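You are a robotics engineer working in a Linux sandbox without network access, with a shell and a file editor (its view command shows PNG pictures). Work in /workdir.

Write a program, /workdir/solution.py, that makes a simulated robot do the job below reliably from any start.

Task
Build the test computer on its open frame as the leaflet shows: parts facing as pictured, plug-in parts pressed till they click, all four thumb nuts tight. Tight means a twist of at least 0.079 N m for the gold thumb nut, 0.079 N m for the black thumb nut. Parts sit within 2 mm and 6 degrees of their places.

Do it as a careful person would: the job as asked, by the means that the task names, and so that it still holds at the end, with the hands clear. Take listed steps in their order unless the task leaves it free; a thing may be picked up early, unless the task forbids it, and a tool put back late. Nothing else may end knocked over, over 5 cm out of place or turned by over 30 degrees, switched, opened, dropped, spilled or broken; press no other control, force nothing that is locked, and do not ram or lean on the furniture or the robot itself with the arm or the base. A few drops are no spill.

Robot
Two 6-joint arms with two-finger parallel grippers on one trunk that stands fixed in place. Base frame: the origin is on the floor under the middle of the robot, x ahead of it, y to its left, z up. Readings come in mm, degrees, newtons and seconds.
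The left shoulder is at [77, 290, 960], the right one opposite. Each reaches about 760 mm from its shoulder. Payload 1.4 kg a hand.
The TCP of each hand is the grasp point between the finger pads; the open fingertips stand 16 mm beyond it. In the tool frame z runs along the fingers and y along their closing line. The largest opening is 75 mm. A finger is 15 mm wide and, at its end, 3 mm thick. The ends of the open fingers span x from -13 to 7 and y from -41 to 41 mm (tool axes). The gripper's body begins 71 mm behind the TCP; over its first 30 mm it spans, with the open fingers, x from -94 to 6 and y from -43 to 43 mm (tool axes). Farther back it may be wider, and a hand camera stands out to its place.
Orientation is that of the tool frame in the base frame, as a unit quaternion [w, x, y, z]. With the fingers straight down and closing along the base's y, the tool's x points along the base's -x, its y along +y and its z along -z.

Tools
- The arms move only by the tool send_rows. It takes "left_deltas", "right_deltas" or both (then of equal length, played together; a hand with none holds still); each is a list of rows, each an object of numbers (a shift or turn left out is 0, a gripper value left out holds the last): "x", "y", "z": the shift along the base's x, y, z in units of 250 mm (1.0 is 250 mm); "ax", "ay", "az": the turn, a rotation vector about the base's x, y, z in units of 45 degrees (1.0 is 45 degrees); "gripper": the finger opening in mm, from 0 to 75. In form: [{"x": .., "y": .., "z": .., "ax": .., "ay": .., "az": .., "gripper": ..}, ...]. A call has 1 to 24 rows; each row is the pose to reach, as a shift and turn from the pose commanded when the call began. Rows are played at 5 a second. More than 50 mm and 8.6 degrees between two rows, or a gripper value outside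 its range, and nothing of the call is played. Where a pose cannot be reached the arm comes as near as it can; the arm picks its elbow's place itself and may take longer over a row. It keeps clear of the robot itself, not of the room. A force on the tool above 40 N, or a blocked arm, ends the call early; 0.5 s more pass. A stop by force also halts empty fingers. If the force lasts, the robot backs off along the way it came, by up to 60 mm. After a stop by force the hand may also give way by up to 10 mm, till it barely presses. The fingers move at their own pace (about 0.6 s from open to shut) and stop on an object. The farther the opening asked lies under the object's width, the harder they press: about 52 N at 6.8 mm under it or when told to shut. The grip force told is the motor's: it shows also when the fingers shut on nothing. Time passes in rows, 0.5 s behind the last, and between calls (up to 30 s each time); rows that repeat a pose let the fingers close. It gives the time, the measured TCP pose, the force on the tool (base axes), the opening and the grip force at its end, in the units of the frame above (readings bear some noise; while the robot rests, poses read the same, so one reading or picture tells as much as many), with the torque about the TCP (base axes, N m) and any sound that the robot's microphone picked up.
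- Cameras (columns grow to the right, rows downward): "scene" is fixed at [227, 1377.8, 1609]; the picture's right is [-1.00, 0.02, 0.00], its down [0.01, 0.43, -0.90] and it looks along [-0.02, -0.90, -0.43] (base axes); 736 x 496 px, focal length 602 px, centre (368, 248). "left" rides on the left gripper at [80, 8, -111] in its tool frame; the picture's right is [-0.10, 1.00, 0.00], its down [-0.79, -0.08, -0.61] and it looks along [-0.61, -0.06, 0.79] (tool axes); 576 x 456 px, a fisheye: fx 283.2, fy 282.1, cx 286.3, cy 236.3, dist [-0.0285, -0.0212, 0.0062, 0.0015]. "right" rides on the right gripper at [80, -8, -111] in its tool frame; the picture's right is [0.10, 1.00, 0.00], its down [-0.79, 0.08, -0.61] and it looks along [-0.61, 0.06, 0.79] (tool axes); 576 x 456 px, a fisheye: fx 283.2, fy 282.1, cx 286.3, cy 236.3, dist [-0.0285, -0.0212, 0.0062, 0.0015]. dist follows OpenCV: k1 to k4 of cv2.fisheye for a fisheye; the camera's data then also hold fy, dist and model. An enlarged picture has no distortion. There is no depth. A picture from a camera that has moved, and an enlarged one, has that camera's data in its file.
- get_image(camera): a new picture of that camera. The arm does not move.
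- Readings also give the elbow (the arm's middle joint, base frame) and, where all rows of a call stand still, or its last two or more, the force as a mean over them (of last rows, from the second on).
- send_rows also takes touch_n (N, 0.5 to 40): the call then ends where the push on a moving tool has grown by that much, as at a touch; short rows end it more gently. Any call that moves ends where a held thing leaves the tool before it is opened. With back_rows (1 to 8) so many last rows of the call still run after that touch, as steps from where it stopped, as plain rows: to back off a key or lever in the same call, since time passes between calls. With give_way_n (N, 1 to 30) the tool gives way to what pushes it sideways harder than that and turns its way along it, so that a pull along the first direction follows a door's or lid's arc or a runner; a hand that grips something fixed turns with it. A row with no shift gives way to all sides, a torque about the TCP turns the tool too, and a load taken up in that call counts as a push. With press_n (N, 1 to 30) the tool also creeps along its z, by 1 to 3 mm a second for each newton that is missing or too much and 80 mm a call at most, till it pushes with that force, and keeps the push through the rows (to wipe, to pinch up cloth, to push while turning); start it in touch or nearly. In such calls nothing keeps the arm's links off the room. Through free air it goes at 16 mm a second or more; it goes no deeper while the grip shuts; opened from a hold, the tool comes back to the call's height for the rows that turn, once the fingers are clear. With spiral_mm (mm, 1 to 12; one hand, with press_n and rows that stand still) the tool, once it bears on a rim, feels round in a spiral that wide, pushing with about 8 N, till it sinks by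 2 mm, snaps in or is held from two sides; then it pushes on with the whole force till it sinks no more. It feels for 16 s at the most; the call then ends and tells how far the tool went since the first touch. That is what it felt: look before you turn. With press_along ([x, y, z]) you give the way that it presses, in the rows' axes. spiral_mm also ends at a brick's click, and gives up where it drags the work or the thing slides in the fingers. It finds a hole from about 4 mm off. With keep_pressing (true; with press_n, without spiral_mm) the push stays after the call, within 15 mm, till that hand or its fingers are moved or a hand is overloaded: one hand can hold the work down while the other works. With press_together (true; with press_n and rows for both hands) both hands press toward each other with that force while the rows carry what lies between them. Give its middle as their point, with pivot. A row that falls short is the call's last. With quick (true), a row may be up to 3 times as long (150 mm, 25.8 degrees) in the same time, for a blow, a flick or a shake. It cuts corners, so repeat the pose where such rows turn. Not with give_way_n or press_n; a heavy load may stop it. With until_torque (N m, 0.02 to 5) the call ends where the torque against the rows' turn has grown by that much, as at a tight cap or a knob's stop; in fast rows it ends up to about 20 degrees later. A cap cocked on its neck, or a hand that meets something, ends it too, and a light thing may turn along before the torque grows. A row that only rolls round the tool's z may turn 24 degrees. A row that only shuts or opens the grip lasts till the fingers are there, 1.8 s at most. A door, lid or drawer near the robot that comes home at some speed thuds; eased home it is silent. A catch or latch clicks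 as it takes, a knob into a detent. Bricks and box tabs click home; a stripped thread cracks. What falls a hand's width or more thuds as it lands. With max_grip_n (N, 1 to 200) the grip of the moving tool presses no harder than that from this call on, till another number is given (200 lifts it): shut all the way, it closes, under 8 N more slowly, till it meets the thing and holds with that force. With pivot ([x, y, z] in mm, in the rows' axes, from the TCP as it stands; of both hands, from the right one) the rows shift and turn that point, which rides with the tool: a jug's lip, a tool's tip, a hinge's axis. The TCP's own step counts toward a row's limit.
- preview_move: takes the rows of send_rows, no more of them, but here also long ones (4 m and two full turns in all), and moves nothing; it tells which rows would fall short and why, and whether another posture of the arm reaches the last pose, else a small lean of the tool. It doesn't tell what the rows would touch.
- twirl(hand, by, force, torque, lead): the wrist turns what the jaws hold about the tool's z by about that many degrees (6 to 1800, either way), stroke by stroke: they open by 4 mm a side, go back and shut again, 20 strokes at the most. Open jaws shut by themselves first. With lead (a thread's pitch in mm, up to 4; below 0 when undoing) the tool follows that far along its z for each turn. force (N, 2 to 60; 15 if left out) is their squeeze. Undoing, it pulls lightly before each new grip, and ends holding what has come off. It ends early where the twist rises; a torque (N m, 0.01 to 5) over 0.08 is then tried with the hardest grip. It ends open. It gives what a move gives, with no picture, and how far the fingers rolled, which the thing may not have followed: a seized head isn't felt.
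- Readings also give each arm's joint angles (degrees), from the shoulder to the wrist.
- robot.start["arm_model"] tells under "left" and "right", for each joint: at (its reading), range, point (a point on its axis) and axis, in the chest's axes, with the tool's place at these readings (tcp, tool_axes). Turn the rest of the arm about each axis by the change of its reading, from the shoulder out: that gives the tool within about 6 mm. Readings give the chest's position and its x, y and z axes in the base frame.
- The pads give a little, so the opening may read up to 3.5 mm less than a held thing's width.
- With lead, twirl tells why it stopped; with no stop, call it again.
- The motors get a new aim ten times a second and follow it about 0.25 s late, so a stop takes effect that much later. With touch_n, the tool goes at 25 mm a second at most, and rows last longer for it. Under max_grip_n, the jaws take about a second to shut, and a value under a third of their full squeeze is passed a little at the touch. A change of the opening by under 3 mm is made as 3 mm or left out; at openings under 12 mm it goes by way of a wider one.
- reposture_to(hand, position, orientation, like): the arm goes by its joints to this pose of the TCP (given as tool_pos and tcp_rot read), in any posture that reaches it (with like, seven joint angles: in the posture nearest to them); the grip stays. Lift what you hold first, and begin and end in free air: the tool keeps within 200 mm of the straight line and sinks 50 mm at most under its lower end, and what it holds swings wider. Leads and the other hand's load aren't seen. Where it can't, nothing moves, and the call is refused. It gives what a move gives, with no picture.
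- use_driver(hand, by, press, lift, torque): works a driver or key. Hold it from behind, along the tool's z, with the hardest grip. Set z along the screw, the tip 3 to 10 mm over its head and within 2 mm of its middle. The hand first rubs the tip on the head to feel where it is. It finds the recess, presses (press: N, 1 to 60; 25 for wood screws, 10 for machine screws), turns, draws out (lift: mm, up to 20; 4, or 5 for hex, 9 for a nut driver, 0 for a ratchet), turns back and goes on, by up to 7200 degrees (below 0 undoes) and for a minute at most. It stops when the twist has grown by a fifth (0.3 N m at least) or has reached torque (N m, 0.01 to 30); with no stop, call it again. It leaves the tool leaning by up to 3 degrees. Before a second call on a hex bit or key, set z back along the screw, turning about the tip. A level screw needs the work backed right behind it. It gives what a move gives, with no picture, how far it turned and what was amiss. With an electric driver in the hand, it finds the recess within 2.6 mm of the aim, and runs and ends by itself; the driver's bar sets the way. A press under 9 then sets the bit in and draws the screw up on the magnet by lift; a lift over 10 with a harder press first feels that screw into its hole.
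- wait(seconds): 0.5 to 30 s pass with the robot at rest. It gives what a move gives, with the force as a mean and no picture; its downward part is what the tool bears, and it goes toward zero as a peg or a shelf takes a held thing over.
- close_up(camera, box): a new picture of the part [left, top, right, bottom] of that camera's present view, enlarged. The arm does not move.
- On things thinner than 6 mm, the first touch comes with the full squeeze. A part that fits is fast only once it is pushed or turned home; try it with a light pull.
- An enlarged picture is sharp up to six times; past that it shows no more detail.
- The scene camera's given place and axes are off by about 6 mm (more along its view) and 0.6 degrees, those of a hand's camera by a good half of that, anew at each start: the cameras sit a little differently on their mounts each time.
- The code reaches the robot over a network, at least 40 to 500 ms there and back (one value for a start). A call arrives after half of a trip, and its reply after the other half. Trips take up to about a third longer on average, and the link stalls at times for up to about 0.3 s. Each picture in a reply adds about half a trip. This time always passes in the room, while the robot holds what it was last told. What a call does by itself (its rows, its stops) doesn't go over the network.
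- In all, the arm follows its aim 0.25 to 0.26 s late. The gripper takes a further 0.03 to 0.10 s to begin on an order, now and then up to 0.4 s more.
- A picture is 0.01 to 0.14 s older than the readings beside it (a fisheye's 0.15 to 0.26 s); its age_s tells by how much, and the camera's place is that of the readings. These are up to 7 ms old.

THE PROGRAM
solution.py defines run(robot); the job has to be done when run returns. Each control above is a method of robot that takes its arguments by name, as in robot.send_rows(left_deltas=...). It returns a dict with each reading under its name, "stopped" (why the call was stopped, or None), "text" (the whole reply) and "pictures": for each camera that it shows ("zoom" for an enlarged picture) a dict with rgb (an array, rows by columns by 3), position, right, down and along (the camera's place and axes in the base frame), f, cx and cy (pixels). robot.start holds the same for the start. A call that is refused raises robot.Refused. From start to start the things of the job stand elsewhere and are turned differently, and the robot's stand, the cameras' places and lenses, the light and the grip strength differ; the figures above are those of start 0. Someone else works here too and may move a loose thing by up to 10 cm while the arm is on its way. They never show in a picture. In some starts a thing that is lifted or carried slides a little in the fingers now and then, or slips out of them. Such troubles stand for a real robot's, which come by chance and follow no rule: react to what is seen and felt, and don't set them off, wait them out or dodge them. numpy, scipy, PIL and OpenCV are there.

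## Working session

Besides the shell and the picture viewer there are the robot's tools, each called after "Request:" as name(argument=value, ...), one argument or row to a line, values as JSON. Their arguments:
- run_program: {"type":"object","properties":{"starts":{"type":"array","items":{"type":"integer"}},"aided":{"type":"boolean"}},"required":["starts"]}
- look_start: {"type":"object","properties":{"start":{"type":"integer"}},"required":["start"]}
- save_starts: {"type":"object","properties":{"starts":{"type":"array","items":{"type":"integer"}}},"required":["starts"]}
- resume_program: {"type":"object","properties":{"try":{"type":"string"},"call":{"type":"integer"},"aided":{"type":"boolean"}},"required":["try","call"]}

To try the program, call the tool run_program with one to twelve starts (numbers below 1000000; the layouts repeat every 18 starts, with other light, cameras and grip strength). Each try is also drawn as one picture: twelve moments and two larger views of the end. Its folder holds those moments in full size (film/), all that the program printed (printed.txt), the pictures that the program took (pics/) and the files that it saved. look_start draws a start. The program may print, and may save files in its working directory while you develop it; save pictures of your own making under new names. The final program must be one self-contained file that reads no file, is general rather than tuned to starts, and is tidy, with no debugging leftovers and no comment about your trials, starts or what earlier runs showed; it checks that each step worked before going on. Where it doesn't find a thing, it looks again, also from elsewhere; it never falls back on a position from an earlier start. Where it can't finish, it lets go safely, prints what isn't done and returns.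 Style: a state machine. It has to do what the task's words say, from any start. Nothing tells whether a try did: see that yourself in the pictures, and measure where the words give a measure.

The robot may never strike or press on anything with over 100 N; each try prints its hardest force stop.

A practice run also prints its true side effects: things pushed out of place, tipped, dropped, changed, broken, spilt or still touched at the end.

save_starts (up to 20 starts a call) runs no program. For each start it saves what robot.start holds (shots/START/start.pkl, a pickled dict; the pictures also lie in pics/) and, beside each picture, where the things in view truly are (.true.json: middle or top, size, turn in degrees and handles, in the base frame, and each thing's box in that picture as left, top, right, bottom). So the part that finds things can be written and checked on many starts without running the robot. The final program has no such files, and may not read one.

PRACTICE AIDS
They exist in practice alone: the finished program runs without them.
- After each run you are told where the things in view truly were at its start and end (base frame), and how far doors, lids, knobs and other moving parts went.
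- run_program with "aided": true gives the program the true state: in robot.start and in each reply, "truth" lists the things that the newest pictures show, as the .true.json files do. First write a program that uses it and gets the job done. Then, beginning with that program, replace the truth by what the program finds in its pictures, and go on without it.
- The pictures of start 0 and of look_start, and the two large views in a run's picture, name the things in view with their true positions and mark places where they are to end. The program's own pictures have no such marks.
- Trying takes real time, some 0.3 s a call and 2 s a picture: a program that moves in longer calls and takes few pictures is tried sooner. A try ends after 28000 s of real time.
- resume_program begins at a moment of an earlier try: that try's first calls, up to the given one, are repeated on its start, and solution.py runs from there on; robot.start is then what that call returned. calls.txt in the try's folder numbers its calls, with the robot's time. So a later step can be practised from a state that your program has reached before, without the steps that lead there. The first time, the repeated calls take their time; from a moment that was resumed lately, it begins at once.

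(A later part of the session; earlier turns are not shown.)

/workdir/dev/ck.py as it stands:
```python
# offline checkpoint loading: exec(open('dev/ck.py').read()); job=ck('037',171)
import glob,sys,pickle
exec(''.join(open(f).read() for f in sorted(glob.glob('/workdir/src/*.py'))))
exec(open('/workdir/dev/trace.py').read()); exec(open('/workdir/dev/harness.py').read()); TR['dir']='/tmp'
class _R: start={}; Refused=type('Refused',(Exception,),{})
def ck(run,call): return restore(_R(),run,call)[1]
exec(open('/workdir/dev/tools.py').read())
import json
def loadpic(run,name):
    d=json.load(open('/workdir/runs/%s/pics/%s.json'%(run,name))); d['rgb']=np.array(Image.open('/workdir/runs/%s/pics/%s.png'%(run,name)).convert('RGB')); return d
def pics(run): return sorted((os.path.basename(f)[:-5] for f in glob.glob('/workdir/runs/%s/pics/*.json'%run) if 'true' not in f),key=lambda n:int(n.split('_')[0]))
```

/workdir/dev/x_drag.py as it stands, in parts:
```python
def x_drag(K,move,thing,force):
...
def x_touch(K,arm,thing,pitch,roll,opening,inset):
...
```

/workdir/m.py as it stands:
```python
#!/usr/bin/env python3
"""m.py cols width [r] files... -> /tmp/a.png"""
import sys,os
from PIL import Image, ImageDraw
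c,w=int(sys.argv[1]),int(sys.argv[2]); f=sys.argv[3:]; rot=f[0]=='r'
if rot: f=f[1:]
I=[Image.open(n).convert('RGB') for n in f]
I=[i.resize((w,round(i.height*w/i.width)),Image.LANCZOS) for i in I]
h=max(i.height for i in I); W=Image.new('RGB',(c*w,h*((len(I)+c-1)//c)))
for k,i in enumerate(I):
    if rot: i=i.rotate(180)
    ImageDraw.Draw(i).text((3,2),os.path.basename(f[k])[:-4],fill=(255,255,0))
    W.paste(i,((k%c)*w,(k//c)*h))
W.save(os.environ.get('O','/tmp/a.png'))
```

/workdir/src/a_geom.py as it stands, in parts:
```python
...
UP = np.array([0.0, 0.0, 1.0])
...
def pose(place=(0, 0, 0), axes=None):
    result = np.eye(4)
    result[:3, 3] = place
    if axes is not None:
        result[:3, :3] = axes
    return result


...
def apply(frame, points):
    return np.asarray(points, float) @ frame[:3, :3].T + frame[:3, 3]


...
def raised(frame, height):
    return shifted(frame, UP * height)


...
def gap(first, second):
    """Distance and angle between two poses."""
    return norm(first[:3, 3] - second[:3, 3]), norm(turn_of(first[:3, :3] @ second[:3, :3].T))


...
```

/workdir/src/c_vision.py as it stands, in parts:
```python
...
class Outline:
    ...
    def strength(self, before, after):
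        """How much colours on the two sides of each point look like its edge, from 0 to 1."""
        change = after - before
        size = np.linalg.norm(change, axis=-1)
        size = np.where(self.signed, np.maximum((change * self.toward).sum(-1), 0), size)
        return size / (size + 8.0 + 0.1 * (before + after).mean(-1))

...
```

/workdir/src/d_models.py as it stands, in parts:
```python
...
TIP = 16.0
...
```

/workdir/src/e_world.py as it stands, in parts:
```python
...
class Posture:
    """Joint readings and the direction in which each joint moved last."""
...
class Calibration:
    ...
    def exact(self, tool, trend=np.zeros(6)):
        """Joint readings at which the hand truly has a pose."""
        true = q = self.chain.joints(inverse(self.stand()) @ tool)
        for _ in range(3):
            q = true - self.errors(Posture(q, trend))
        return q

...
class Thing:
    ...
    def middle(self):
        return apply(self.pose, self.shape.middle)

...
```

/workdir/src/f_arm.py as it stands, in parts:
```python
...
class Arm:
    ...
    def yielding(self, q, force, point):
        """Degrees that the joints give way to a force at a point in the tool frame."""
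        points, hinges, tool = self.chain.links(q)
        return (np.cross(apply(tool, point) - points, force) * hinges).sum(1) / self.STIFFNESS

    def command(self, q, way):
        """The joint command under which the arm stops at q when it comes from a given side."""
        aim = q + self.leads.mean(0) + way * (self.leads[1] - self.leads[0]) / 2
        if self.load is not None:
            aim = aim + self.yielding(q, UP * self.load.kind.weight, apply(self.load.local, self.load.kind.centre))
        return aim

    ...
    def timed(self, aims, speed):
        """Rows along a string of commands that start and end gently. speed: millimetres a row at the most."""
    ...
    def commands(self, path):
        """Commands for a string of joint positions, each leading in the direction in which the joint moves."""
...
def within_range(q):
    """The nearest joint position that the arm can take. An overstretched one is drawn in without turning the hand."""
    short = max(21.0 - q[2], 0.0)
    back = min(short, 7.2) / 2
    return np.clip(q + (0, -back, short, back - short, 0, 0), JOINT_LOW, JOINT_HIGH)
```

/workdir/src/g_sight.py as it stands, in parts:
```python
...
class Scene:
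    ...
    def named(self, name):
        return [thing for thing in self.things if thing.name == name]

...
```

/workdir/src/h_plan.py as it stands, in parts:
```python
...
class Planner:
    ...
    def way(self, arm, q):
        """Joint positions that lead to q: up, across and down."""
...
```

```bash
cd /workdir && grep -n "XD variant" runs/052_start51/printed.txt | head; awk '/checkpoint 897/{f=1} f' runs/052_start51/printed.txt | cut -c1-220 | head -120
```

```text
884:XD variant (55, 90, 0, 15, 6) fan at [ 802. -178.  752.] dist 752 ok
888:XD variant (55, 90, 20, 6, 4) fan at [ 806. -178.  750.] dist 756 ok
895:XD variant (45, 90, 24, 8, 5) fan at [ 792. -181.  750.] dist 742 ok
902:XD variant (55, 60, 0, 15, 6) fan at [ 786. -182.  750.] dist 736 ok
906:XD variant (55, 90, 20, 6, 7) fan at [ 787. -183.  750.] dist 736 None
907:XD variant (55, 90, 0, 15, 11) fan at [ 787. -183.  750.] dist 736 ok
911:XD variant (45, 90, 0, 15, 6) fan at [ 786. -182.  750.] dist 736 ok
914:XD variant (45, 60, 0, 15, 6) fan at [ 786. -182.  750.] dist 736 None
915:XD variant (45, 0, 0, 15, 6) fan at [ 786. -182.  750.] dist 736 None
916:XD variant (55, 90, 0, -8, 5) fan at [ 786. -182.  750.] dist 736 None
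== checkpoint 897 accept cooler t=2266 real=3569
XD variant (55, 90, 0, 15, 6) fan at [ 802. -178.  752.] dist 752 ok
291 meas fan           ok  q0.61 s0.60 c0.63 n565 su2.9 tw[ 5.7  0.1  0.4 -0.2 -0.   0.1] @[ 807.8 -177.7  752.2]
   #904 send_rows [] stopped in row 6 (right hand): the arm was blocked (hand on something outside); the commanded pose is now the measured one []
XD trouble the right arm was stopped: stopped in row 6 (right hand): the arm was blocked (hand on something outside); the commanded pose is now the measured one
XD variant (55, 90, 20, 6, 4) fan at [ 806. -178.  750.] dist 756 ok
292 meas fan           ok  q0.68 s0.77 c0.60 n425 su1.0 tw[ 0.1  0.7 -0.5  0.2 -0.1  0.4] @[ 806.3 -177.1  749.8]
XD touch [-0.3  0.2 -1.4] [-0.2 -0.3  2.3]
XD tips moved [-14.9  -3.1  -0.6] [ 2.4 -0.6  3.5]
snap 293
294 meas fan           ok  q0.67 s0.73 c0.61 n447 su1.0 tw[-6.9 -2.7  0.5  0.   0.1 -0.4] @[ 792.1 -181.5  750.7]
XD RESULT moved [-14.3  -3.9   0.1] turn [ 0.  0. -0.] asked [-14.8  -2.4   0. ]
XD variant (45, 90, 24, 8, 5) fan at [ 792. -181.  750.] dist 742 ok
295 meas fan           ok  q0.68 s0.73 c0.64 n469 su3.3 tw[ 4.1  1.4  0.7  0.2 -0.2  0.4] @[ 796.2 -180.   751. ]
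XD touch [-1.7 -0.1 -1.7] [-1.9  0.6  4.5]
XD tips moved [-14.3  -2.8  -0.6] [3.1 0.7 4.2]
snap 296
297 meas fan           ok  q0.72 s0.76 c0.68 n433 su0.2 tw[-1.1 -0.7 -0.   0.1 -0.1 -0.1] @[ 786.3 -182.4  750.3]
XD RESULT moved [-8.5 -1.9 -0. ] turn [ 0. -0. -0.] asked [-14.8  -2.4   0. ]
XD variant (55, 60, 0, 15, 6) fan at [ 786. -182.  750.] dist 736 ok
298 meas fan           ok  q0.67 s0.79 c0.56 n454 su1.0 tw[ 0.8 -0.6 -0.1 -0.3  0.  -0.6] @[ 787.1 -183.   750.2]
   #938 send_rows [] stopped in row 6 (right hand): the arm was blocked (hand on something outside); the commanded pose is now the measured one []
XD trouble the right arm was stopped: stopped in row 6 (right hand): the arm was blocked (hand on something outside); the commanded pose is now the measured one
XD variant (55, 90, 20, 6, 7) fan at [ 787. -183.  750.] dist 736 None
XD variant (55, 90, 0, 15, 11) fan at [ 787. -183.  750.] dist 736 ok
299 meas fan           ok  q0.68 s0.76 c0.62 n446 su1.0 tw[-0.6  0.6  0.2 -0.3 -0.1  0.3] @[ 786.3 -182.   750.5]
   #947 send_rows [] stopped in row 6 (right hand): the arm was blocked (hand on something outside); the commanded pose is now the measured one []
XD trouble the right arm was stopped: stopped in row 6 (right hand): the arm was blocked (hand on something outside); the commanded pose is now the measured one
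XD variant (45, 90, 0, 15, 6) fan at [ 786. -182.  750.] dist 736 ok
   #951 send_rows [] stopped in row 11 (right hand): the arm was blocked; the commanded pose is now the measured one []
XD trouble the right arm was stopped: stopped in row 11 (right hand): the arm was blocked; the commanded pose is now the measured one
XD variant (45, 60, 0, 15, 6) fan at [ 786. -182.  750.] dist 736 None
XD variant (45, 0, 0, 15, 6) fan at [ 786. -182.  750.] dist 736 None
XD variant (55, 90, 0, -8, 5) fan at [ 786. -182.  750.] dist 736 None
XD variant (45, 0, 0, 15, 11) fan at [ 786. -182.  750.] dist 736 None
choose fan
== checkpoint 953 coax fan t=2410 real=3706
coax fan drag right -17.25 0.0 [-21.3  -37.81   0.  ] [ 765.   -220.    750.31]
== checkpoint 953 drag fan t=2410 real=3708
   #955 send_rows [] stopped in row 11 (right hand): the arm was blocked (hand on something outside); the commanded pose is now the measured one []
Trouble in 'drag': the right arm was stopped: stopped in row 11 (right hand): the arm was blocked (hand on something outside); the commanded pose is now the measured one
== checkpoint 956 recover fan t=2422 real=3717
== checkpoint 957 review fan t=2425 real=3719
300 meas memory        BAD q0.17 s0.21 c0.15 n480 su1.2 tw[ 3.1 -1.2 -2.5 -0.8 -0.2 -0.3] @[369.5 -33.1 797.2]
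301 meas fan           ok  q0.63 s0.65 c0.61 n710 su2.2 tw[-2.1 -0.3  3.   0.  -0.1 -0.1] @[ 784.2 -182.5  753.3]
302 meas button*       ok  q0.51 s0.68 c0.39 n278 su4.1 tw[11.5  9.2 -3.6 -0.  -0.2 14.6] @[ 696.6 -187.5  757.5]
== checkpoint 963 search fan t=2431 real=3731
   cand [(0.58, 162)] 0.09 0.39 0.66
303 iden memory        BAD q0.58 s0.73 c0.47 n360 su2.2 tw[ 4.1 -1.2  2.5  1.  -8.9 16. ] @[369.4 -33.7 802.1]
== checkpoint 966 search fan t=2438 real=3738
   cand [(0.33, 7), (0.32, 10), (0.5, 160)] 0.5 0.49 0.52
304 iden memory        BAD q0.50 s0.58 c0.44 n479 su2.2 tw[ 2.9 -1.4  1.4  4.1 -7.5 17. ] @[368.8 -34.6 800.7]
guess memory 0.21 [347.97 -14.04 827.29]
   cand [(0.28, 107), (0.26, 58), (0.31, 110), (0.27, 56)] 0.12 0.26 0.64
305 iden memory        BAD q0.31 s0.42 c0.24 n350 su0.6 tw[-0.3  2.2 -1.3  2.   0.2 -0.7] @[332.2  21.3 831.2]
== checkpoint 969 search fan t=2445 real=3750
guess memory 0.63 [366.19   8.04 813.47]
guess memory 0.78 [366.31  -4.3  803.77]
   cand [(0.5, 161), (0.66, 163), (0.64, 162), (0.38, 86), (0.41, 175), (0.23, 79), (0.51, 163), (0.51, 108), (0.22, 92), (0.33, 82)] 1.02 0.54 0.48
306 iden memory        ok  q0.66 s0.66 c0.67 n514 su1.5 tw[ 1.   4.2 -0.9  9.6 -4.3 -1. ] @[370.3 -39.5 791.6]
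choose fan
== checkpoint 973 coax fan t=2458 real=3768
coax fan drag right -18.2 0.0 [-20.02 -42.32   0.  ] [ 765.   -225.    750.57]
== checkpoint 973 drag fan t=2458 real=3769
307 meas fan           ok  q0.68 s0.65 c0.70 n363 su0.9 tw[ 0.6  0.   0.7 -0.1  0.1  0.2] @[ 785.7 -182.6  751.2]
   #980 send_rows [] stopped in row 6 (right hand): the arm was blocked (hand on something outside); the commanded pose is now the measured one []
Trouble in 'drag': the right arm was stopped: stopped in row 6 (right hand): the arm was blocked (hand on something outside); the commanded pose is now the measured one
== checkpoint 981 recover fan t=2486 real=3791
== checkpoint 982 review fan t=2488 real=3793
308 meas fan           ok  q0.62 s0.67 c0.57 n650 su1.2 tw[-0.8  0.8  1.5  0.1 -0.3 -0. ] @[ 784.6 -181.8  752.1]
309 meas button        ok  q0.55 s0.70 c0.43 n345 su2.6 tw[ 1.6  2.9 -3.1 -0.   0.   0.5] @[ 695.4 -186.4  757.9]
choose fan
== checkpoint 987 coax fan t=2496 real=3803
coax fan drag right -18.36 0.0 [-20.61 -41.59   0.  ] [ 765.   -225.    751.35]
== checkpoint 987 drag fan t=2496 real=3805
310 meas fan           ok  q0.64 s0.64 c0.65 n359 su0.8 tw[0.1 0.9 0.3 0.1 0.1 0.1] @[ 785.7 -182.5  751.6]
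   #993 send_rows [] stopped in row 6 (right hand): the arm was blocked (hand on something outside); the commanded pose is now the measured one []
Trouble in 'drag': the right arm was stopped: stopped in row 6 (right hand): the arm was blocked (hand on something outside); the commanded pose is now the measured one
== checkpoint 994 recover fan t=2517 real=3822
== checkpoint 995 review fan t=2520 real=3825
311 meas fan           ok  q0.60 s0.66 c0.55 n707 su1.0 tw[-0.8 -0.2  1.2  0.1 -0.2 -0.1] @[ 784.9 -183.2  752.6]
312 meas button        ok  q0.49 s0.70 c0.35 n267 su1.7 tw[ 2.2 -0.4 -3.5 -0.  -0.1  0.3] @[ 696.1 -187.4  757.4]
choose fan
== checkpoint 1000 coax fan t=2526 real=3835
coax fan drag right -18.47 0.0 [-20.75 -42.38   0.  ] [ 765.   -225.    751.71]
== checkpoint 1000 drag fan t=2526 real=3837
313 meas fan           ok  q0.65 s0.65 c0.65 n350 su1.5 tw[ 1.7  0.2  0.1 -0.1  0.1  0.2] @[ 787.4 -182.4  751.8]
   #1006 send_rows [] stopped in row 6 (right hand): the arm was blocked (hand on something outside); the commanded pose is now the measured one []
Trouble in 'drag': the right arm was stopped: stopped in row 6 (right hand): the arm was blocked (hand on something outside); the commanded pose is now the measured one
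== checkpoint 1007 recover fan t=2546 real=3853
== checkpoint 1008 review fan t=2549 real=3855
314 meas memory        ok  q0.59 s0.70 c0.49 n359 su1.4 tw[ 3.7  3.   1.8  0.2 -0.2 -0.1] @[373.8 -36.5 793.6]
315 meas fan           ok  q0.65 s0.74 c0.57 n498 su1.5 tw[-2.9 -1.  -0.   0.   0.1 -0.2] @[ 784.2 -183.5  751.6]
316 meas button        ok  q0.53 s0.71 c0.39 n278 su1.5 tw[ 3.4  0.4 -3.4  0.  -0.1  0.2] @[ 697.  -187.4  757.4]
choose fan
== checkpoint 1014 coax fan t=2555 real=3867
coax fan drag right -17.91 0.0 [-21.09 -37.74   0.  ] [ 765.   -220.    751.88]
== checkpoint 1014 drag fan t=2555 real=3869
317 meas fan           ok  q0.70 s0.81 c0.60 n326 su1.0 tw[-0.7 -0.7 -1.4 -0.1 -0.   0. ] @[ 785.4 -183.   750.5]
   #1022 send_rows [] stopped in row 6 (right hand): the arm was blocked (hand on something outside); the commanded pose is now the measured one []
Trouble in 'drag': the right arm was stopped: stopped in row 6 (right hand): the arm was blocked (hand on something outside); the commanded pose is now the measured one
== checkpoint 1023 recover fan t=2582 real=3891
== checkpoint 1024 review fan t=2585 real=3893
318 meas fan           ok  q0.62 s0.66 c0.58 n687 su0.7 tw[ 0.1 -0.7  1.2 -0.  -0.1 -0.2] @[ 786.  -183.2  753. ]
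319 meas button        ok  q0.54 s0.70 c0.42 n343 su1.8 tw[ 1.6  1.8 -2.5 -0.   0.  -0.1] @[ 695.9 -186.7  758.3]
!!!! GIVING UP fan
choose button
== checkpoint 1029 coax button t=2591 real=3903
coax button drag right -43.28 0.0 [-24.42  77.38   0.  ] [ 669.96 -110.    760.62]
== checkpoint 1029 drag button t=2591 real=3903
320 meas button        ok  q0.40 s0.40 c0.40 n582 su5.6 tw[10.1 -0.7  1.4  0.1 -1.1 -0.3] @[ 704.3 -188.   762. ]
dragged [-24.42  77.38   0.  ] [-35.18  84.3   -1.48] [-0.4 -0.8  2. ]
321 meas button        ok  q0.50 s0.59 c0.42 n451 su2.5 tw[ 12.4   2.1  -2.5   0.1   1.  -15.6] @[ 682.5 -107.9  758.1]
choose button
== checkpoint 1042 coax button t=2629 real=3936
== checkpoint 1042 make_room button t=2629 real=3936
Trouble in 'make_room': the button cannot be got hold of
== checkpoint 1042 recover button t=2629 real=3936
choose button
== checkpoint 1043 coax button t=2634 real=3941
```

```bash
cd /workdir && ls runs/052_start51 | grep -v jpg | head -20; grep -nE "^ *(90[0-9]|91[0-6]|95[0-5])\b" runs/052_start51/calls.txt | cut -c1-330; cat dev/harness.py | head -80
```

```text
calls.txt
ck0000.pkl
ck0000.txt
ck0081.pkl
ck0081.txt
ck0093.pkl
ck0093.txt
ck0095.pkl
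ck0095.txt
ck0102.pkl
ck0102.txt
ck0110.pkl
ck0110.txt
ck0117.pkl
ck0117.txt
ck0125.pkl
ck0125.txt
ck0132.pkl
ck0132.txt
ck0141.pkl
900:900 2280.2 s send_rows
901:901 2280.5 s close_up
902:902 2285.1 s send_rows
903:903 2287.4 s send_rows
904:904 2289.9 s send_rows
905:905 2290.9 s reposture_to
906:906 2293.9 s send_rows
907:907 2296.9 s send_rows
908:908 2299.7 s send_rows
909:909 2300.0 s close_up
910:910 2303.2 s send_rows
911:911 2305.2 s send_rows
912:912 2307.2 s send_rows
913:913 2310.0 s send_rows
914:914 2310.3 s close_up
915:915 2312.5 s send_rows
916:916 2315.3 s send_rows
950:950 2402.5 s send_rows
951:951 2406.2 s send_rows
952:952 2407.2 s reposture_to
953:953 2410.4 s send_rows
954:954 2417.4 s send_rows
955:955 2421.0 s send_rows
import io, sys, types
class Proxy:
    def __init__(s,robot,n=0): s.t=0; s.text=robot.start.get('text',''); s._r=robot; s.n=n; s.start=robot.start; s.Refused=robot.Refused
    def __getattr__(s,name):
        if name.startswith('_'): raise AttributeError(name)
        f=getattr(s._r,name)
        def g(**k):
            s.n+=1; r=f(**k); s.t=r.get('t',s.t); s.text=r.get('text','')
            h=[l for l in r.get('text','').splitlines() if l.startswith('heard')]
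            if h or r.get('stopped') or 'out of reach' in r.get('text',''): print('   #%d %s %s %s'%(s.n,name,h,r.get('stopped')),[l for l in r['text'].splitlines() if 'reach' in l or 'body' in l])
            return r
        return g
G=globals()
class Pk(pickle.Pickler):
    def persistent_id(s,o):
        if isinstance(o,Proxy): return 'robot'
        if isinstance(o,type) and G.get(o.__name__) is o and o.__module__==G['__name__']: return 'class:'+o.__name__
        if 'Kind' in G and isinstance(o,Kind) and getattr(o,'key',None): return 'kind:'+o.key
        if isinstance(o,np.ndarray) and o.size>200000: return 'none'
        if isinstance(o,Relief): return 'none'
class Up(pickle.Unpickler):
    def persistent_load(s,p):
        if p=='robot': return s.robot
        if p=='none': return None
        if p.startswith('kind:'): return s.kinds[p[5:]]
        return G[p[6:]]
def save(robot,obj,tag=''):
    for n,k in obj.scene.kinds.items(): k.key=n
    with open('ck%04d.pkl'%robot.n,'wb') as f: Pk(f).dump((obj,TR['n']))
    open('ck%04d.txt'%robot.n,'w').write(robot.text)
    print('== checkpoint',robot.n,tag)
def restore(robot,run,call):
    robot=Proxy(robot,call)
    u=Up(open(glob.glob('/workdir/runs/%s*/ck%04d.pkl'%(run,call))[0],'rb')); u.robot=robot; u.kinds=catalogue()
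    obj,TR['n']=u.load()
    obj.scene.__dict__.pop('bare',None); obj.scene.bench.shape=joined([(obj.scene.mat,pose()),*trays()])
    for t in obj.scene.things:
        if getattr(t,'last',None) is not None and t.last.ndim==1: t.last=pose(t.last)
    for o,d in [(obj,dict(failed=None,start_afresh=False,hand=None,lookouts=20,coaxings=0,set_aside=[]))]+[(t,dict(last=None)) for t in obj.scene.things]+EXTRA(obj):
        for k,v in d.items(): o.__dict__.setdefault(k,v)
    for t in obj.scene.things:
        if t is not obj.scene.computer: t.shape=t.kind.shape
    return robot,obj
import glob
def where(scene):
    for t in scene.things: print('  %-14s'%t.name,None if t.local is None else ((t.middle-scene.bench.pose[:3,3]).round(1).tolist(),round(heading(t.pose)),round(lean(t.pose))),t.seen)
def rel(K,thing,local):
    d=inverse(K.scene.computer.pose@local)@thing.pose; return 'rel %s %s'%(d[:3,3].round(2),turn_of(d).round(1))
def snap(K,A,points,margin=20):
    v=K.scene.zoom(A,points,margin); TR['n']+=1; cv2.imwrite('m%03d.jpg'%TR['n'],np.clip(v.rgb,0,255).astype(np.uint8)[::-1,::-1,::-1]); print('snap',TR['n'])

def drive(robot,job,until=None,stop_on_trouble=True,skip=(),patience=99,cap=4200):
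    """runs the state machine with checkpoints"""
    t0=time.time()
    while job.state is not None:
        st=job.state
        if st=='choose' and job.troubles>=patience and job.steps:
            s=job.steps.pop(0); print('!!!! GIVING UP',s.name); job.troubles,job.searches,job.coaxings,job.shunned,job.start_afresh=0,0,0,[],True
            if s.name=='cooler': job.steps.pop(0)
        while job.state=='choose' and job.steps and job.steps[0].name in skip: job.steps.pop(0)
        if st not in('choose',): save(robot,job,'%s %s t=%.0f real=%.0f'%(st,job.thing and job.thing.name,robot.t,time.time()-t0))
        if until and until(job): return
        if time.time()-t0>cap: print('!!!! TIME CAP'); return
        if st=='recover' and stop_on_trouble: return
        job.advance()
    print('END calls',robot.n,'t',robot.t,'real %.0f'%(time.time()-t0))
def fresh(job,keep=False):
    """new step definitions for a restored job"""
    new=seats(job.scene.computer); n=len(job.steps); 
    new=new[len(new)-n:]
    if n and job.goal is job.steps[0]:
        new[0].local=job.goal.local; new[0].__dict__.update({k:v for k,v in job.goal.__dict__.items() if k in('fast','snug')}); job.goal=new[0]
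    job.steps=new

def EXTRA(job): return [(a,dict(watching=False,clicked=False)) for a in job.arms]+[(s,dict(hardest=0.,turned=0.)) for s in job.steps]
def which(robot,options):
    """the (run, call) among some that this resumed start is"""
    best=None
    for run,call in options:
        lines=open(glob.glob('/workdir/runs/%s*/calls.txt'%run)[0]).read().splitlines()
```

```bash
cd /workdir && cat > /tmp/t1.py <<'E'
exec(open('/workdir/dev/ck.py').read())
OPT={}
exec(open('/workdir/dev/x_drag.py').read())
job=ck('052_start51',897); K=job.skills; arm=job.arms[1]; fan=job.scene.named('fan')[0]
tips=np.array([0,0,TIP])
for v,x in [((55,90,0,15,6),807),((55,90,20,6,4),806),((45,90,24,8,5),796),((55,60,0,15,6),787),((45,90,0,15,6),786)]:
    fan.local[0,3]+=x-fan.middle[0]
    m=x_touch(K,arm,fan,*v[:4])
    if m is None: print(v,None); continue
    tool=fan.pose@m.grasp; q=arm.calibration.exact(tool); y=arm.yielding(q,-v[4]*UP,tips)
    print(v,q.round(1),y.round(1),gap(arm.chain.tool(q),arm.chain.tool(arm.command(q,np.zeros(6))+y)).round(1), arm.strength(q,tips).round(1), arm.calibration.exact(raised(tool,30)).round(1))
E
OMP_NUM_THREADS=1 python3 /tmp/t1.py; ls runs | tr '\n' ' '
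```

```text
002_start1 003_start0 004_start0 005_start0 006_start0 007_start0 008_start0 009_start0 010_start0 011_start0 012_start15 013_start0 013_start15 014_start10 015_start10 016_start10 017_start0 018_start0 019_start0 020_start0 020_start1 020_start2 020_start3 020_start4 020_start5 020_start6 020_start7 020_start8 021_start11 021_start14 021_start15 021_start16 021_start17 021_start9 022_start10 022_start4 023_start0 023_start10 024_start0 024_start10 025_start0 025_start10 026_start10 027_start10 028_start10 029_start10 030_start10 031_start10 032_start10 033_start10 034_start10 035_start10 036_start10 037_start10 038_start10 039_start10 039_start7 040_start7 041_start10 042_start11 042_start13 043_start11 043_start4 044_start7 045_start22 045_start33 046_start0 047_start18 047_start24 048_start24 049_start23 049_start24 050_start25 050_start28 051_start27 051_start34 052_start26 052_start51 Traceback (most recent call last):
  File "/tmp/t1.py", line 11, in <module>
    print(v,q.round(1),y.round(1),gap(arm.chain.tool(q),arm.chain.tool(arm.command(q,np.zeros(6))+y)).round(1), arm.strength(q,tips).round(1), arm.calibration.exact(raised(tool,30)).round(1))
                                  ^^^^^^^^^^^^^^^^^^^^^^^^^^^^^^^^^^^^^^^^^^^^^^^^^^^^^^^^^^^^^^^^^^^^^^^^^
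AttributeError: 'tuple' object has no attribute 'round'. Did you mean: 'count'?
```

```bash
cd /workdir && sed -i 's/gap(arm.chain.tool(q),arm.chain.tool(arm.command(q,np.zeros(6))+y)).round(1)/np.round(gap(arm.chain.tool(q),arm.chain.tool(arm.command(q,np.zeros(6))+y)),1)/' /tmp/t1.py && OMP_NUM_THREADS=1 python3 /tmp/t1.py; grep -h -B1 -A1 "blocked" runs/04[4-9]*/printed.txt runs/05*/printed.txt | grep -v "^--" | cut -c1-200 | head -70
```

```text
push 35 F [ 0.6 -0.4 33.5] lag [-0.   9.5  4.4 -9.7 -0.1 -0. ] gap [90.2  4.2] [-29.  12. -85.] tip [445.  146.5 730.2] None
   #13 send_rows [] stopped in row 6 (left hand): the arm was blocked (hand on something outside); the commanded pose is now the measured one []
push 38 F [0.4 1.7 1.6] lag [  0.   11.5   5.1 -13.9  -0.1   0.2] gap [107.3   2.7] [ -27.   10. -104.] tip [438.5 149.7 739.4] stopped in row 6 (left hand): the arm was blocked (hand on something out
t: 28.5
push 35 F [-0.2 -0.1 34.4] lag [ 0.   9.8  5.1  2.6 -0.3 -0. ] gap [116.   17.5] [-86.  33. -71.] tip [443.2 147.7 730.6] None
   #34 send_rows [] stopped in row 4 (left hand): the arm was blocked (hand on something outside); the commanded pose is now the measured one []
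push 38 F [-1.1  1.2  4.5] lag [-0.1 11.6  6.3  2.7 -0.4 -0. ] gap [137.8  20.6] [-101.   40.  -85.] tip [451.  144.1 739.6] stopped in row 4 (left hand): the arm was blocked (hand on something outsid
t: 75.2
push 35 F [-2.3  0.2 33.8] lag [  0.    8.9   4.  -17.1  -0.1   0.1] gap [92.9  4.1] [  3.  -2. -93.] tip [430.1 143.7 732.8] None
   #48 send_rows [] stopped in row 6 (left hand): the arm was blocked (hand on something outside); the commanded pose is now the measured one []
push 38 F [-0.5  0.   0.7] lag [ -0.   11.4   3.6 -21.6  -0.2   0. ] gap [115.7   6.6] [  12.   -5. -115.] tip [421.3 147.4 743. ] stopped in row 6 (left hand): the arm was blocked (hand on something 
t: 104.2
push 35 F [-1.5  0.7 34.5] lag [-0.   9.9  5.  -2.3 -8.6 -0.3] gap [111.3  15.2] [-75.  10. -82.] tip [451.2 145.1 727.7] None
   #62 send_rows [] stopped in row 4 (left hand): the arm was blocked (hand on something outside); the commanded pose is now the measured one []
push 38 F [0.1 0.8 4. ] lag [ -0.1  12.    5.4  -3.1 -10.9  -0.3] gap [130.4  17.9] [-86.   9. -98.] tip [455.5 148.1 737.3] stopped in row 4 (left hand): the arm was blocked (hand on something outsid
t: 134.2
gripped 8.0 8.5
   #217 send_rows [] stopped in row 9 (left hand): the arm was blocked; the commanded pose is now the measured one []
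Trouble in 'draw': the left arm was stopped: stopped in row 9 (left hand): the arm was blocked; the commanded pose is now the measured one
== checkpoint 218 recover heat sink t=364 real=402
more 24 F [ 1.2  0.  22. ] gap [145.  24.] tip [551.4 149.3 750. ] 
   #13 send_rows [] stopped in row 6 (left hand): the arm was blocked (hand on something outside); the commanded pose is now the measured one []
trouble mething outside); the commanded pose is now the measured one 0 F [-1.6  0.6  1.3] gap [2. 0.] tip [563.1 148.7 760.4] 
push 17 F [ 0.3 -0.6 16.2] gap [107.  18.] tip [555.6 150.6 753.9] 
   #24 send_rows [] stopped in row 4 (left hand): the arm was blocked (hand on something outside); the commanded pose is now the measured one []
jab 34 F [-0.6  0.   3.5] gap [214.  38.] tip [562.6 147.5 759. ] stopped in row 4 (left hand): the arm was blocked (hand on something outside); the command
[]
push 17 F [ 1.2 -0.4 16.4] gap [107.  18.] tip [555.5 150.3 754.1] 
   #34 send_rows [] stopped in row 3 (left hand): the arm was blocked (hand on something outside); the commanded pose is now the measured one []
quick 34 F [0.2 0.3 3.6] gap [215.  38.] tip [562.7 148.3 759.1] stopped in row 3 (left hand): the arm was blocked (hand on something outside); the command
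[]
push 17 F [ 1.3 -1.  16.3] gap [106.  18.] tip [555.  150.4 754.2] 
   #56 send_rows [] stopped in row 9 (left hand): the arm was blocked (hand on something outside); the commanded pose is now the measured one []
give 27 F [-2.1  1.1  7.2] gap [173.  29.] tip [558.5 149.2 758.6] stopped in row 9 (left hand): the arm was blocked (hand on something outside); the command
== checkpoint 264 recover cooler t=512 real=606
   #267 send_rows [] stopped in row 11 (right hand): the arm was blocked; the commanded pose is now the measured one []
Trouble in 'recover': the right arm was stopped: stopped in row 11 (right hand): the arm was blocked; the commanded pose is now the measured one
== checkpoint 268 recover cooler t=520 real=614
   #271 send_rows [] stopped in row 13 (right hand): the arm was blocked; the commanded pose is now the measured one []
Trouble in 'recover': the right arm was stopped: stopped in row 13 (right hand): the arm was blocked; the commanded pose is now the measured one
== checkpoint 272 recover cooler t=526 real=622
   #275 send_rows [] stopped in row 10 (right hand): the arm was blocked; the commanded pose is now the measured one []
Trouble in 'recover': the right arm was stopped: stopped in row 10 (right hand): the arm was blocked; the commanded pose is now the measured one
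== checkpoint 276 recover cooler t=532 real=634
   #279 send_rows [] stopped in row 12 (right hand): the arm was blocked; the commanded pose is now the measured one []
Trouble in 'recover': the right arm was stopped: stopped in row 12 (right hand): the arm was blocked; the commanded pose is now the measured one
== checkpoint 280 recover cooler t=538 real=645
   #282 send_rows [] stopped in row 11 (right hand): the arm was blocked; the commanded pose is now the measured one []
Trouble in 'recover': the right arm was stopped: stopped in row 11 (right hand): the arm was blocked; the commanded pose is now the measured one
== checkpoint 283 recover cooler t=542 real=655
   #285 send_rows [] stopped in row 10 (right hand): the arm was blocked; the commanded pose is now the measured one []
Trouble in 'recover': the right arm was stopped: stopped in row 10 (right hand): the arm was blocked; the commanded pose is now the measured one
== checkpoint 286 recover cooler t=547 real=663
   #288 send_rows [] stopped in row 8 (right hand): the arm was blocked; the commanded pose is now the measured one []
Trouble in 'recover': the right arm was stopped: stopped in row 8 (right hand): the arm was blocked; the commanded pose is now the measured one
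== checkpoint 289 finish cooler t=551 real=671
close_on miss [ -2.96  -3.65 -17.03]
   #878 send_rows [] stopped in row 7 (right hand): the arm was blocked; the commanded pose is now the measured one []
Trouble in 'pick': the right arm was stopped: stopped in row 7 (right hand): the arm was blocked; the commanded pose is now the measured one
== checkpoint 879 recover button t=2138 real=4014
374 meas card          ok  q0.48 s0.53 c0.43 n549 su1.6 tw[-1.1 -0.1  0.6  0.5 -0.3  1. ] @[592.   59.  765.8]
   #1374 send_rows [] stopped in row 6 (left hand): the arm was blocked (hand on something outside); the commanded pose is now the measured one []
== checkpoint 1377 check card t=3364 real=4762
378 meas card          ok  q0.48 s0.55 c0.41 n568 su0.8 tw[ 0.1  0.3 -0.2 -0.   0.   0.1] @[591.8  58.8 766.1]
   #1387 send_rows [] stopped in row 6 (left hand): the arm was blocked (hand on something outside); the commanded pose is now the measured one []
== checkpoint 1390 check card t=3393 real=4806
382 meas card          ok  q0.48 s0.53 c0.44 n569 su1.0 tw[ 0.1  0.4 -0.4 -0.1  0.1  0.1] @[591.9  58.9 766. ]
   #1400 send_rows [] stopped in row 6 (left hand): the arm was blocked (hand on something outside); the commanded pose is now the measured one []
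== checkpoint 1403 check card t=3420 real=4849
press 25.61 [ 0.15  0.66 -4.48] [ 0.04  0.1  -0.04] [-0.5  0.3 24.7] Traceback (most recent call last):
  File "/tmp/t1.py", line 11, in <module>
    print(v,q.round(1),y.round(1),np.round(gap(arm.chain.tool(q),arm.chain.tool(arm.command(q,np.zeros(6))+y)),1), arm.strength(q,tips).round(1), arm.calibration.exact(raised(tool,30)).round(1))
                                                                                                                   ^^^^^^^^^^^^^^^^^^^^^^^^^^
AttributeError: 'float' object has no attribute 'round'
```

```bash
cd /workdir && sed -i 's/arm.strength(q,tips).round(1)/round(arm.strength(q,tips),1)/' /tmp/t1.py && OMP_NUM_THREADS=1 python3 /tmp/t1.py; grep -h -A6 -E "^(t:|stopped)" runs/052_start51/ck0956.txt | head -20; cat runs/052_start51/ck0956.txt | head -30
```

```text
(55, 90, 0, 15, 6) [ 11.5  85.6  33.6  10.9  84.3 -94.6] [ 0.   3.   1.9  6.9 -0.6  1.2] [81.  11.9] 8.5 [ 11.4  81.   36.1  13.   84.3 -94.6]
(55, 90, 20, 6, 4) [ 11.4  79.5  49.    1.5  84.2 -94.6] [ 0.   2.   1.2  4.6 -0.4  0.8] [52.4  7.8] 8.6 [ 11.4  75.1  51.    4.   84.2 -94.7]
(45, 90, 24, 8, 5) [ 11.8  82.4  34.8  23.   85.3 -95.6] [ 0.   2.4  1.5  4.9 -0.6  0.8] [58.9  8.8] 9.7 [ 11.8  78.7  35.5  26.   85.3 -95.6]
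(55, 60, 0, 15, 6) [ 8.1 79.7 41.2  9.3 97.7 64.7] [ 0.   3.   1.8  6.4  0.3 -1. ] [75.2 11.2] 9.1 [ 8.1 75.9 41.9 12.3 97.7 64.7]
(45, 90, 0, 15, 6) [   9.8   86.4   23.8   31.5   76.8 -104.5] [0.  2.9 1.8 5.9 0.  1. ] [71.6 10.8] 9.6 [   9.8   83.2   23.5   35.    76.8 -104.5]
t: 2422.1
left_tool_pos: [349.3, 429.1, 1004.5]
left_tcp_rot: [0.07, -0.086, 0.994, 0.009]
left_ft_force: [0.2, -1.3, 0.4]
left_moment: [-0.02, 0.0, 0.02]
left_gripper_width: 75.0
left_gripper_force: 0.0
t: 2422.1
left_tool_pos: [349.3, 429.1, 1004.5]
left_tcp_rot: [0.07, -0.086, 0.994, 0.009]
left_ft_force: [0.2, -1.3, 0.4]
left_moment: [-0.02, 0.0, 0.02]
left_gripper_width: 75.0
left_gripper_force: 0.0
left_joint angles: [-23.0, 12.1, 0.0, 84.7, 75.2, 88.5, -12.9]
left_elbow: [129.0, 329.0, 1217.8]
right_tool_pos: [759.6, -200.6, 827.8]
right_tcp_rot: [-0.354, 0.705, -0.546, 0.284]
right_ft_force: [-4.6, -0.5, -0.9]
right_moment: [0.02, -0.14, 0.07]
right_gripper_width: 0.0
right_gripper_force: 40.2
right_joint angles: [11.2, 70.9, 0.0, 50.7, 4.5, 88.1, -92.3]
right_elbow: [324.0, -248.1, 1046.0]
chest position: [-0.1, -0.0, 960.1]
chest axes: [[1.0, 0.0, 0.0], [0.0, 1.0, 0.0], [0.0, 0.0, 1.0]]
stops so far: 6, the hardest at 40 N
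```

```bash
cd /workdir && ls runs/052_start51 | grep -v -E "^(ck|m[0-9])"; ls runs/052_start51/film runs/052_start51/pics | tail -30; grep -n -i "leaflet" src/*.py | head; ./m.py 2 700 runs/052_start51/m293.jpg runs/052_start51/m296.jpg runs/052_start51/m301.jpg runs/052_start51/m307.jpg
```

```text
calls.txt
film
film.png
pics
printed.txt
solution.py
926_zoom.json
926_zoom.png
930_zoom.json
930_zoom.png
933_zoom.json
933_zoom.png
938_zoom.json
938_zoom.png
941_zoom.json
941_zoom.png
952_zoom.json
952_zoom.png
955_zoom.json
955_zoom.png
967_zoom.json
967_zoom.png
971_zoom.json
971_zoom.png
979_zoom.json
979_zoom.png
984_zoom.json
984_zoom.png
987_zoom.json
987_zoom.png
991_zoom.json
991_zoom.png
996_zoom.json
996_zoom.png
999_zoom.json
999_zoom.png
src/d_models.py:4:# A part's axes are those of the finished computer: x away from the viewer of the leaflet, y to the left, z up.
src/d_models.py:203:    """The mat, the leaflet's stand and a keep-out block over other people's things."""
src/d_models.py:204:    leaflet = pose((284, -221, 0), rz(-5))
src/d_models.py:205:    return Shape([Solid(oblong((-122, 95), (-205, 205), 0), oblong((60, 95), (-205, 205), 270), None, leaflet, sharp=False),
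src/i_skills.py:61:    """The leaflet's steps in their order."""
src/j_job.py:35:        """Takes up the next step of the leaflet, once the frame stands within easy reach."""
```

View /tmp/a.png

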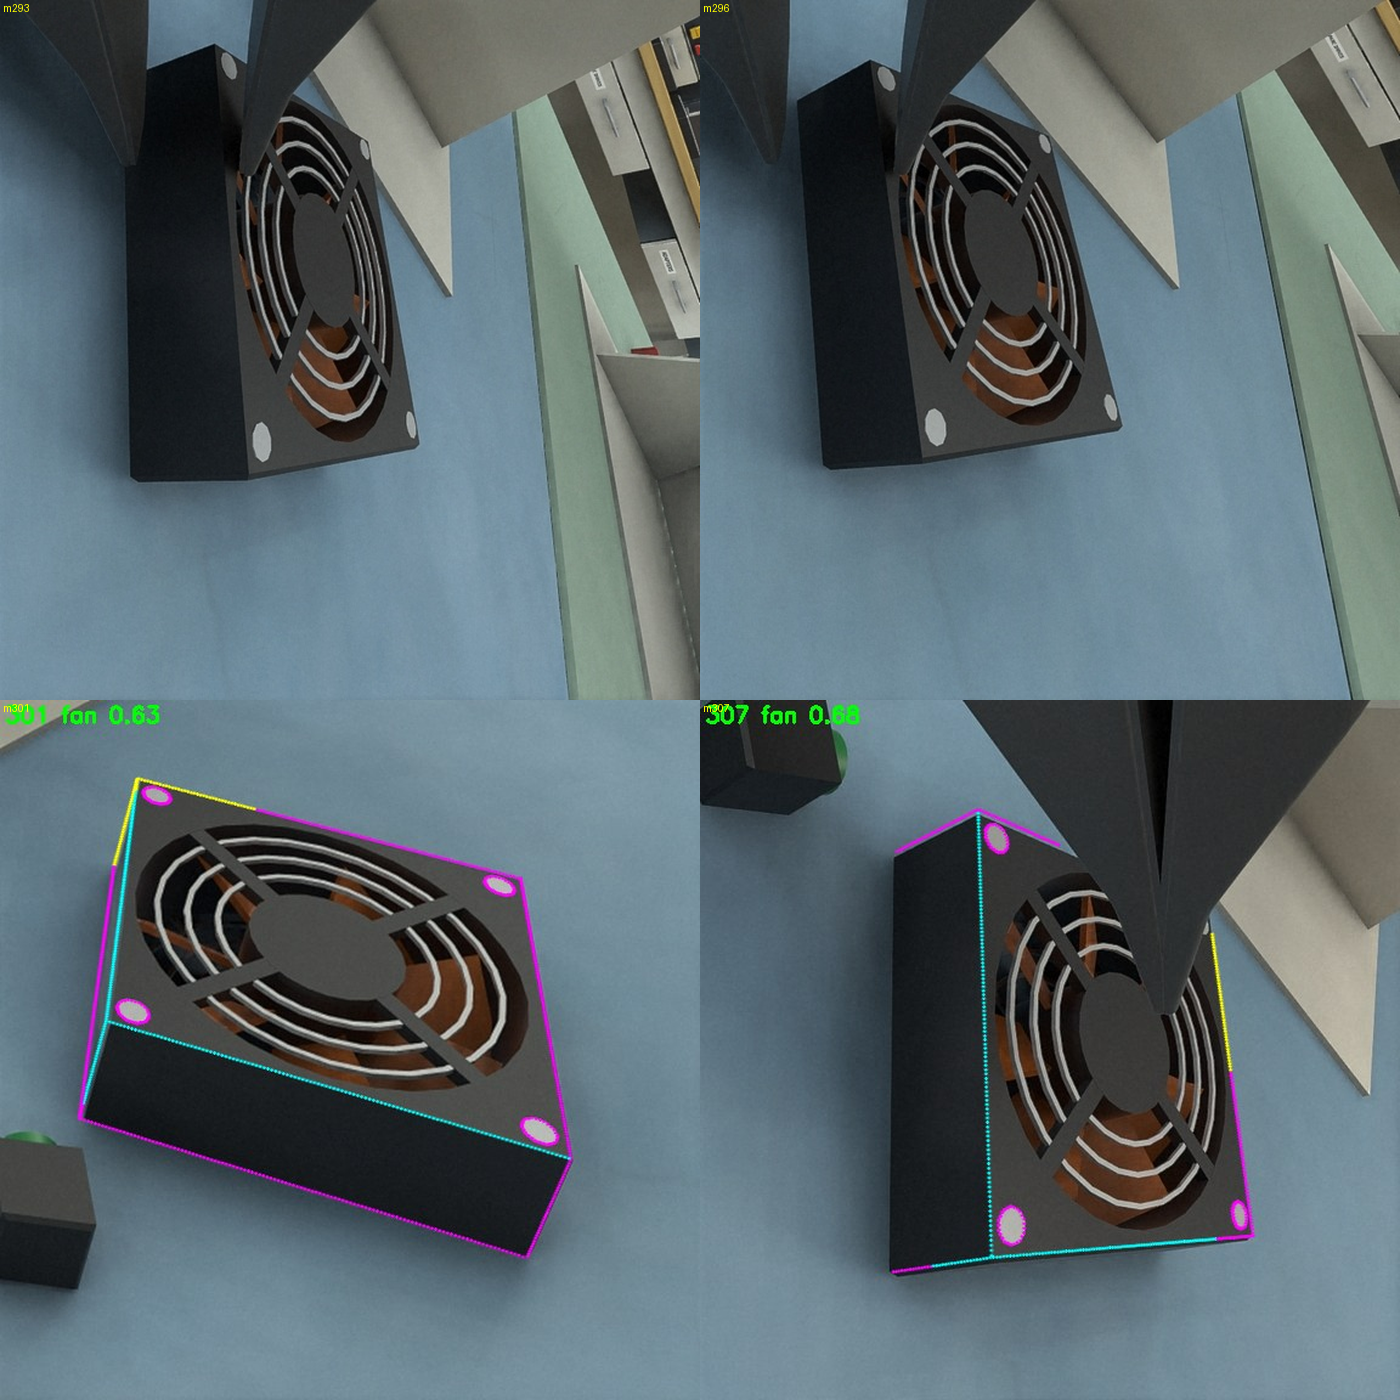

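```bash
cd /workdir && cat > /tmp/t2.py <<'E'
exec(open('/workdir/dev/ck.py').read())
job=ck('052_start51',953); K=job.skills; arm=job.arms[1]; fan=job.thing; m=job.move
print(job.state, arm.goal.round(1), arm.posture.q.round(1), arm.aim.round(1), arm.tool[:3,3].round())
tool=raised(fan.pose@m.grasp,30.); q=within_range(arm.calibration.exact(tool)); print('target',q.round(1),tool[:3,3].round(),tool[:3,2].round(2))
path=K.planner.way(arm,q)
rows=arm.timed(arm.commands(path),40.)
for i,r in enumerate(rows): print(i,r.round(1),arm.chain.tool(r)[:3,3].round(), apply(arm.calibration.tool(Posture(r,np.zeros(6))),(0,0,TIP)).round())
print(job.scene.bench.pose[:3,3])
E
OMP_NUM_THREADS=1 python3 /tmp/t2.py; sed -n 195,212p src/d_models.py
```

```text
drag [   9.7   82.8   21.    42.3   76.6 -104.4] [   9.6   82.7   21.4   42.1   76.5 -104.6] [   9.6   82.    20.8   43.    76.3 -104.7] [ 734. -190.  808.]
target [ 11.   76.5  45.8   7.5  87.4 -92.5] [ 757. -203.  804.] [ 0.79  0.21 -0.57]
0 [   9.7   81.6   22.2   41.    76.9 -103.9] [ 735. -188.  804.] [ 746. -185.  806.]
1 [   9.9   80.9   25.    37.    78.2 -102.5] [ 739. -189.  802.] [ 751. -186.  805.]
2 [  10.2   79.9   29.2   31.1   80.1 -100.4] [ 746. -191.  800.] [ 758. -188.  803.]
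3 [ 10.4  78.8  33.4  25.2  82.  -98.3] [ 751. -193.  798.] [ 763. -191.  803.]
4 [ 10.7  77.8  37.6  19.3  83.9 -96.2] [ 754. -195.  797.] [ 767. -193.  802.]
5 [ 10.9  76.7  41.9  13.4  85.8 -94.1] [ 757. -198.  796.] [ 769. -196.  802.]
6 [ 11.1  76.   44.7   9.4  87.  -92.7] [ 758. -199.  796.] [ 770. -197.  803.]
7 [ 11.2  75.7  46.1   7.4  87.7 -92. ] [ 758. -200.  796.] [ 770. -198.  803.]
8 [ 11.2  75.7  46.1   7.4  87.7 -92. ] [ 758. -200.  796.] [ 770. -198.  803.]
[575.62 295.27 740.  ]
    return Shape(solids)


MAT, BENCH_TOP = (110, 138, 152), 740.0
BENCH_X, BENCH_Y, RACK_AT = (-240.0, 560.0), (-780.0, 175.0), (-51.9, -535.0, 0.0)


def mat_model():
    """The mat, the leaflet's stand and a keep-out block over other people's things."""
    leaflet = pose((284, -221, 0), rz(-5))
    return Shape([Solid(oblong((-122, 95), (-205, 205), 0), oblong((60, 95), (-205, 205), 270), None, leaflet, sharp=False),
                  box(BENCH_X, (-1600, BENCH_Y[1]), (-30, 0), MAT, sharp=False),
                  box(BENCH_X, (-1600, BENCH_Y[0]), (0, 7), None, sharp=False),
                  box(BENCH_X, (-1600, BENCH_Y[0] - 100), (0, 90), None, sharp=False)])


def trays():
    return [(board_tray_model(), pose()), (rack_model(), pose(RACK_AT))]
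```

```bash
cd /workdir && grep -h -o -E "stopped in row [0-9]+ \([a-z]+ hand\): [^;]*" runs/*/printed.txt | sed -E 's/stopped in row [0-9]+ \([a-z]+ hand\): //; s/[0-9.]+/N/g' | sort | uniq -c | sort -rn | head; for f in runs/052_start51/ck*.txt; do echo $f $(grep -h "stops so far" $f); done | awk '{k=$5" "$9; if(k!=p)print; p=k}'; grep -n "blocked" runs/052_start51/printed.txt | grep "#" | cut -c1-150; grep -h "stops so far" runs/04[4-6]*/printed.txt | head -20
```

```text
     39 the held thing left the tool
     37 the arm was blocked (hand on something outside)
     34 the arm was blocked
     19 the force on the tool changed by as much as was asked
      8 the force on the tool passed its limit at N N (the readings are from after the stop)
      7 the force on the tool passed its limit at N N (the readings are from after the stop) (hand on the robot's body)
runs/052_start51/ck0000.txt
runs/052_start51/ck0662.txt stops so far: 1, the hardest at 40 N
runs/052_start51/ck0665.txt
runs/052_start51/ck0675.txt stops so far: 1, the hardest at 40 N
runs/052_start51/ck0682.txt
runs/052_start51/ck0684.txt stops so far: 1, the hardest at 40 N
runs/052_start51/ck0690.txt
runs/052_start51/ck0693.txt stops so far: 1, the hardest at 40 N
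runs/052_start51/ck0699.txt
runs/052_start51/ck0702.txt stops so far: 1, the hardest at 40 N
runs/052_start51/ck0711.txt
runs/052_start51/ck0713.txt stops so far: 1, the hardest at 40 N
runs/052_start51/ck0719.txt
runs/052_start51/ck0721.txt stops so far: 1, the hardest at 40 N
runs/052_start51/ck0727.txt
runs/052_start51/ck0729.txt stops so far: 1, the hardest at 40 N
runs/052_start51/ck0738.txt
runs/052_start51/ck0741.txt stops so far: 1, the hardest at 40 N
runs/052_start51/ck0747.txt
runs/052_start51/ck0749.txt stops so far: 1, the hardest at 40 N
runs/052_start51/ck0802.txt
runs/052_start51/ck0804.txt stops so far: 1, the hardest at 40 N
runs/052_start51/ck0808.txt
runs/052_start51/ck0818.txt stops so far: 1, the hardest at 40 N
runs/052_start51/ck0840.txt
runs/052_start51/ck0855.txt stops so far: 1, the hardest at 40 N
runs/052_start51/ck0857.txt
runs/052_start51/ck0867.txt stops so far: 1, the hardest at 40 N
runs/052_start51/ck0882.txt
runs/052_start51/ck0895.txt stops so far: 1, the hardest at 40 N
runs/052_start51/ck0897.txt
runs/052_start51/ck0953.txt stops so far: 5, the hardest at 40 N
runs/052_start51/ck0956.txt stops so far: 6, the hardest at 40 N
runs/052_start51/ck0963.txt
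runs/052_start51/ck0981.txt stops so far: 7, the hardest at 40 N
runs/052_start51/ck0987.txt
runs/052_start51/ck0994.txt stops so far: 8, the hardest at 40 N
runs/052_start51/ck1000.txt
runs/052_start51/ck1007.txt stops so far: 9, the hardest at 40 N
runs/052_start51/ck1014.txt
runs/052_start51/ck1023.txt stops so far: 10, the hardest at 40 N
runs/052_start51/ck1029.txt
runs/052_start51/ck1043.txt stops so far: 10, the hardest at 40 N
runs/052_start51/ck1048.txt stops so far: 11, the hardest at 40 N
runs/052_start51/ck1062.txt
runs/052_start51/ck1064.txt stops so far: 12, the hardest at 40 N
runs/052_start51/ck1068.txt
runs/052_start51/ck1104.txt stops so far: 12, the hardest at 40 N
runs/052_start51/ck1125.txt
runs/052_start51/ck1134.txt stops so far: 12, the hardest at 40 N
runs/052_start51/ck1154.txt
runs/052_start51/ck1168.txt stops so far: 12, the hardest at 40 N
runs/052_start51/ck1170.txt
886:   #904 send_rows [] stopped in row 6 (right hand): the arm was blocked (hand on something outside); the commanded pose is now the measured one []
904:   #938 send_rows [] stopped in row 6 (right hand): the arm was blocked (hand on something outside); the commanded pose is now the measured one []
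909:   #947 send_rows [] stopped in row 6 (right hand): the arm was blocked (hand on something outside); the commanded pose is now the measured one []
912:   #951 send_rows [] stopped in row 11 (right hand): the arm was blocked; the commanded pose is now the measured one []
922:   #955 send_rows [] stopped in row 11 (right hand): the arm was blocked (hand on something outside); the commanded pose is now the measured one [
948:   #980 send_rows [] stopped in row 6 (right hand): the arm was blocked (hand on something outside); the commanded pose is now the measured one []
959:   #993 send_rows [] stopped in row 6 (right hand): the arm was blocked (hand on something outside); the commanded pose is now the measured one []
970:   #1006 send_rows [] stopped in row 6 (right hand): the arm was blocked (hand on something outside); the commanded pose is now the measured one [
982:   #1022 send_rows [] stopped in row 6 (right hand): the arm was blocked (hand on something outside); the commanded pose is now the measured one [
1024:   #1047 send_rows [] stopped in row 22 (right hand): the arm was blocked; the commanded pose is now the measured one []
1044:   #1063 send_rows [] stopped in row 15 (right hand): the arm was blocked; the commanded pose is now the measured one []
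```

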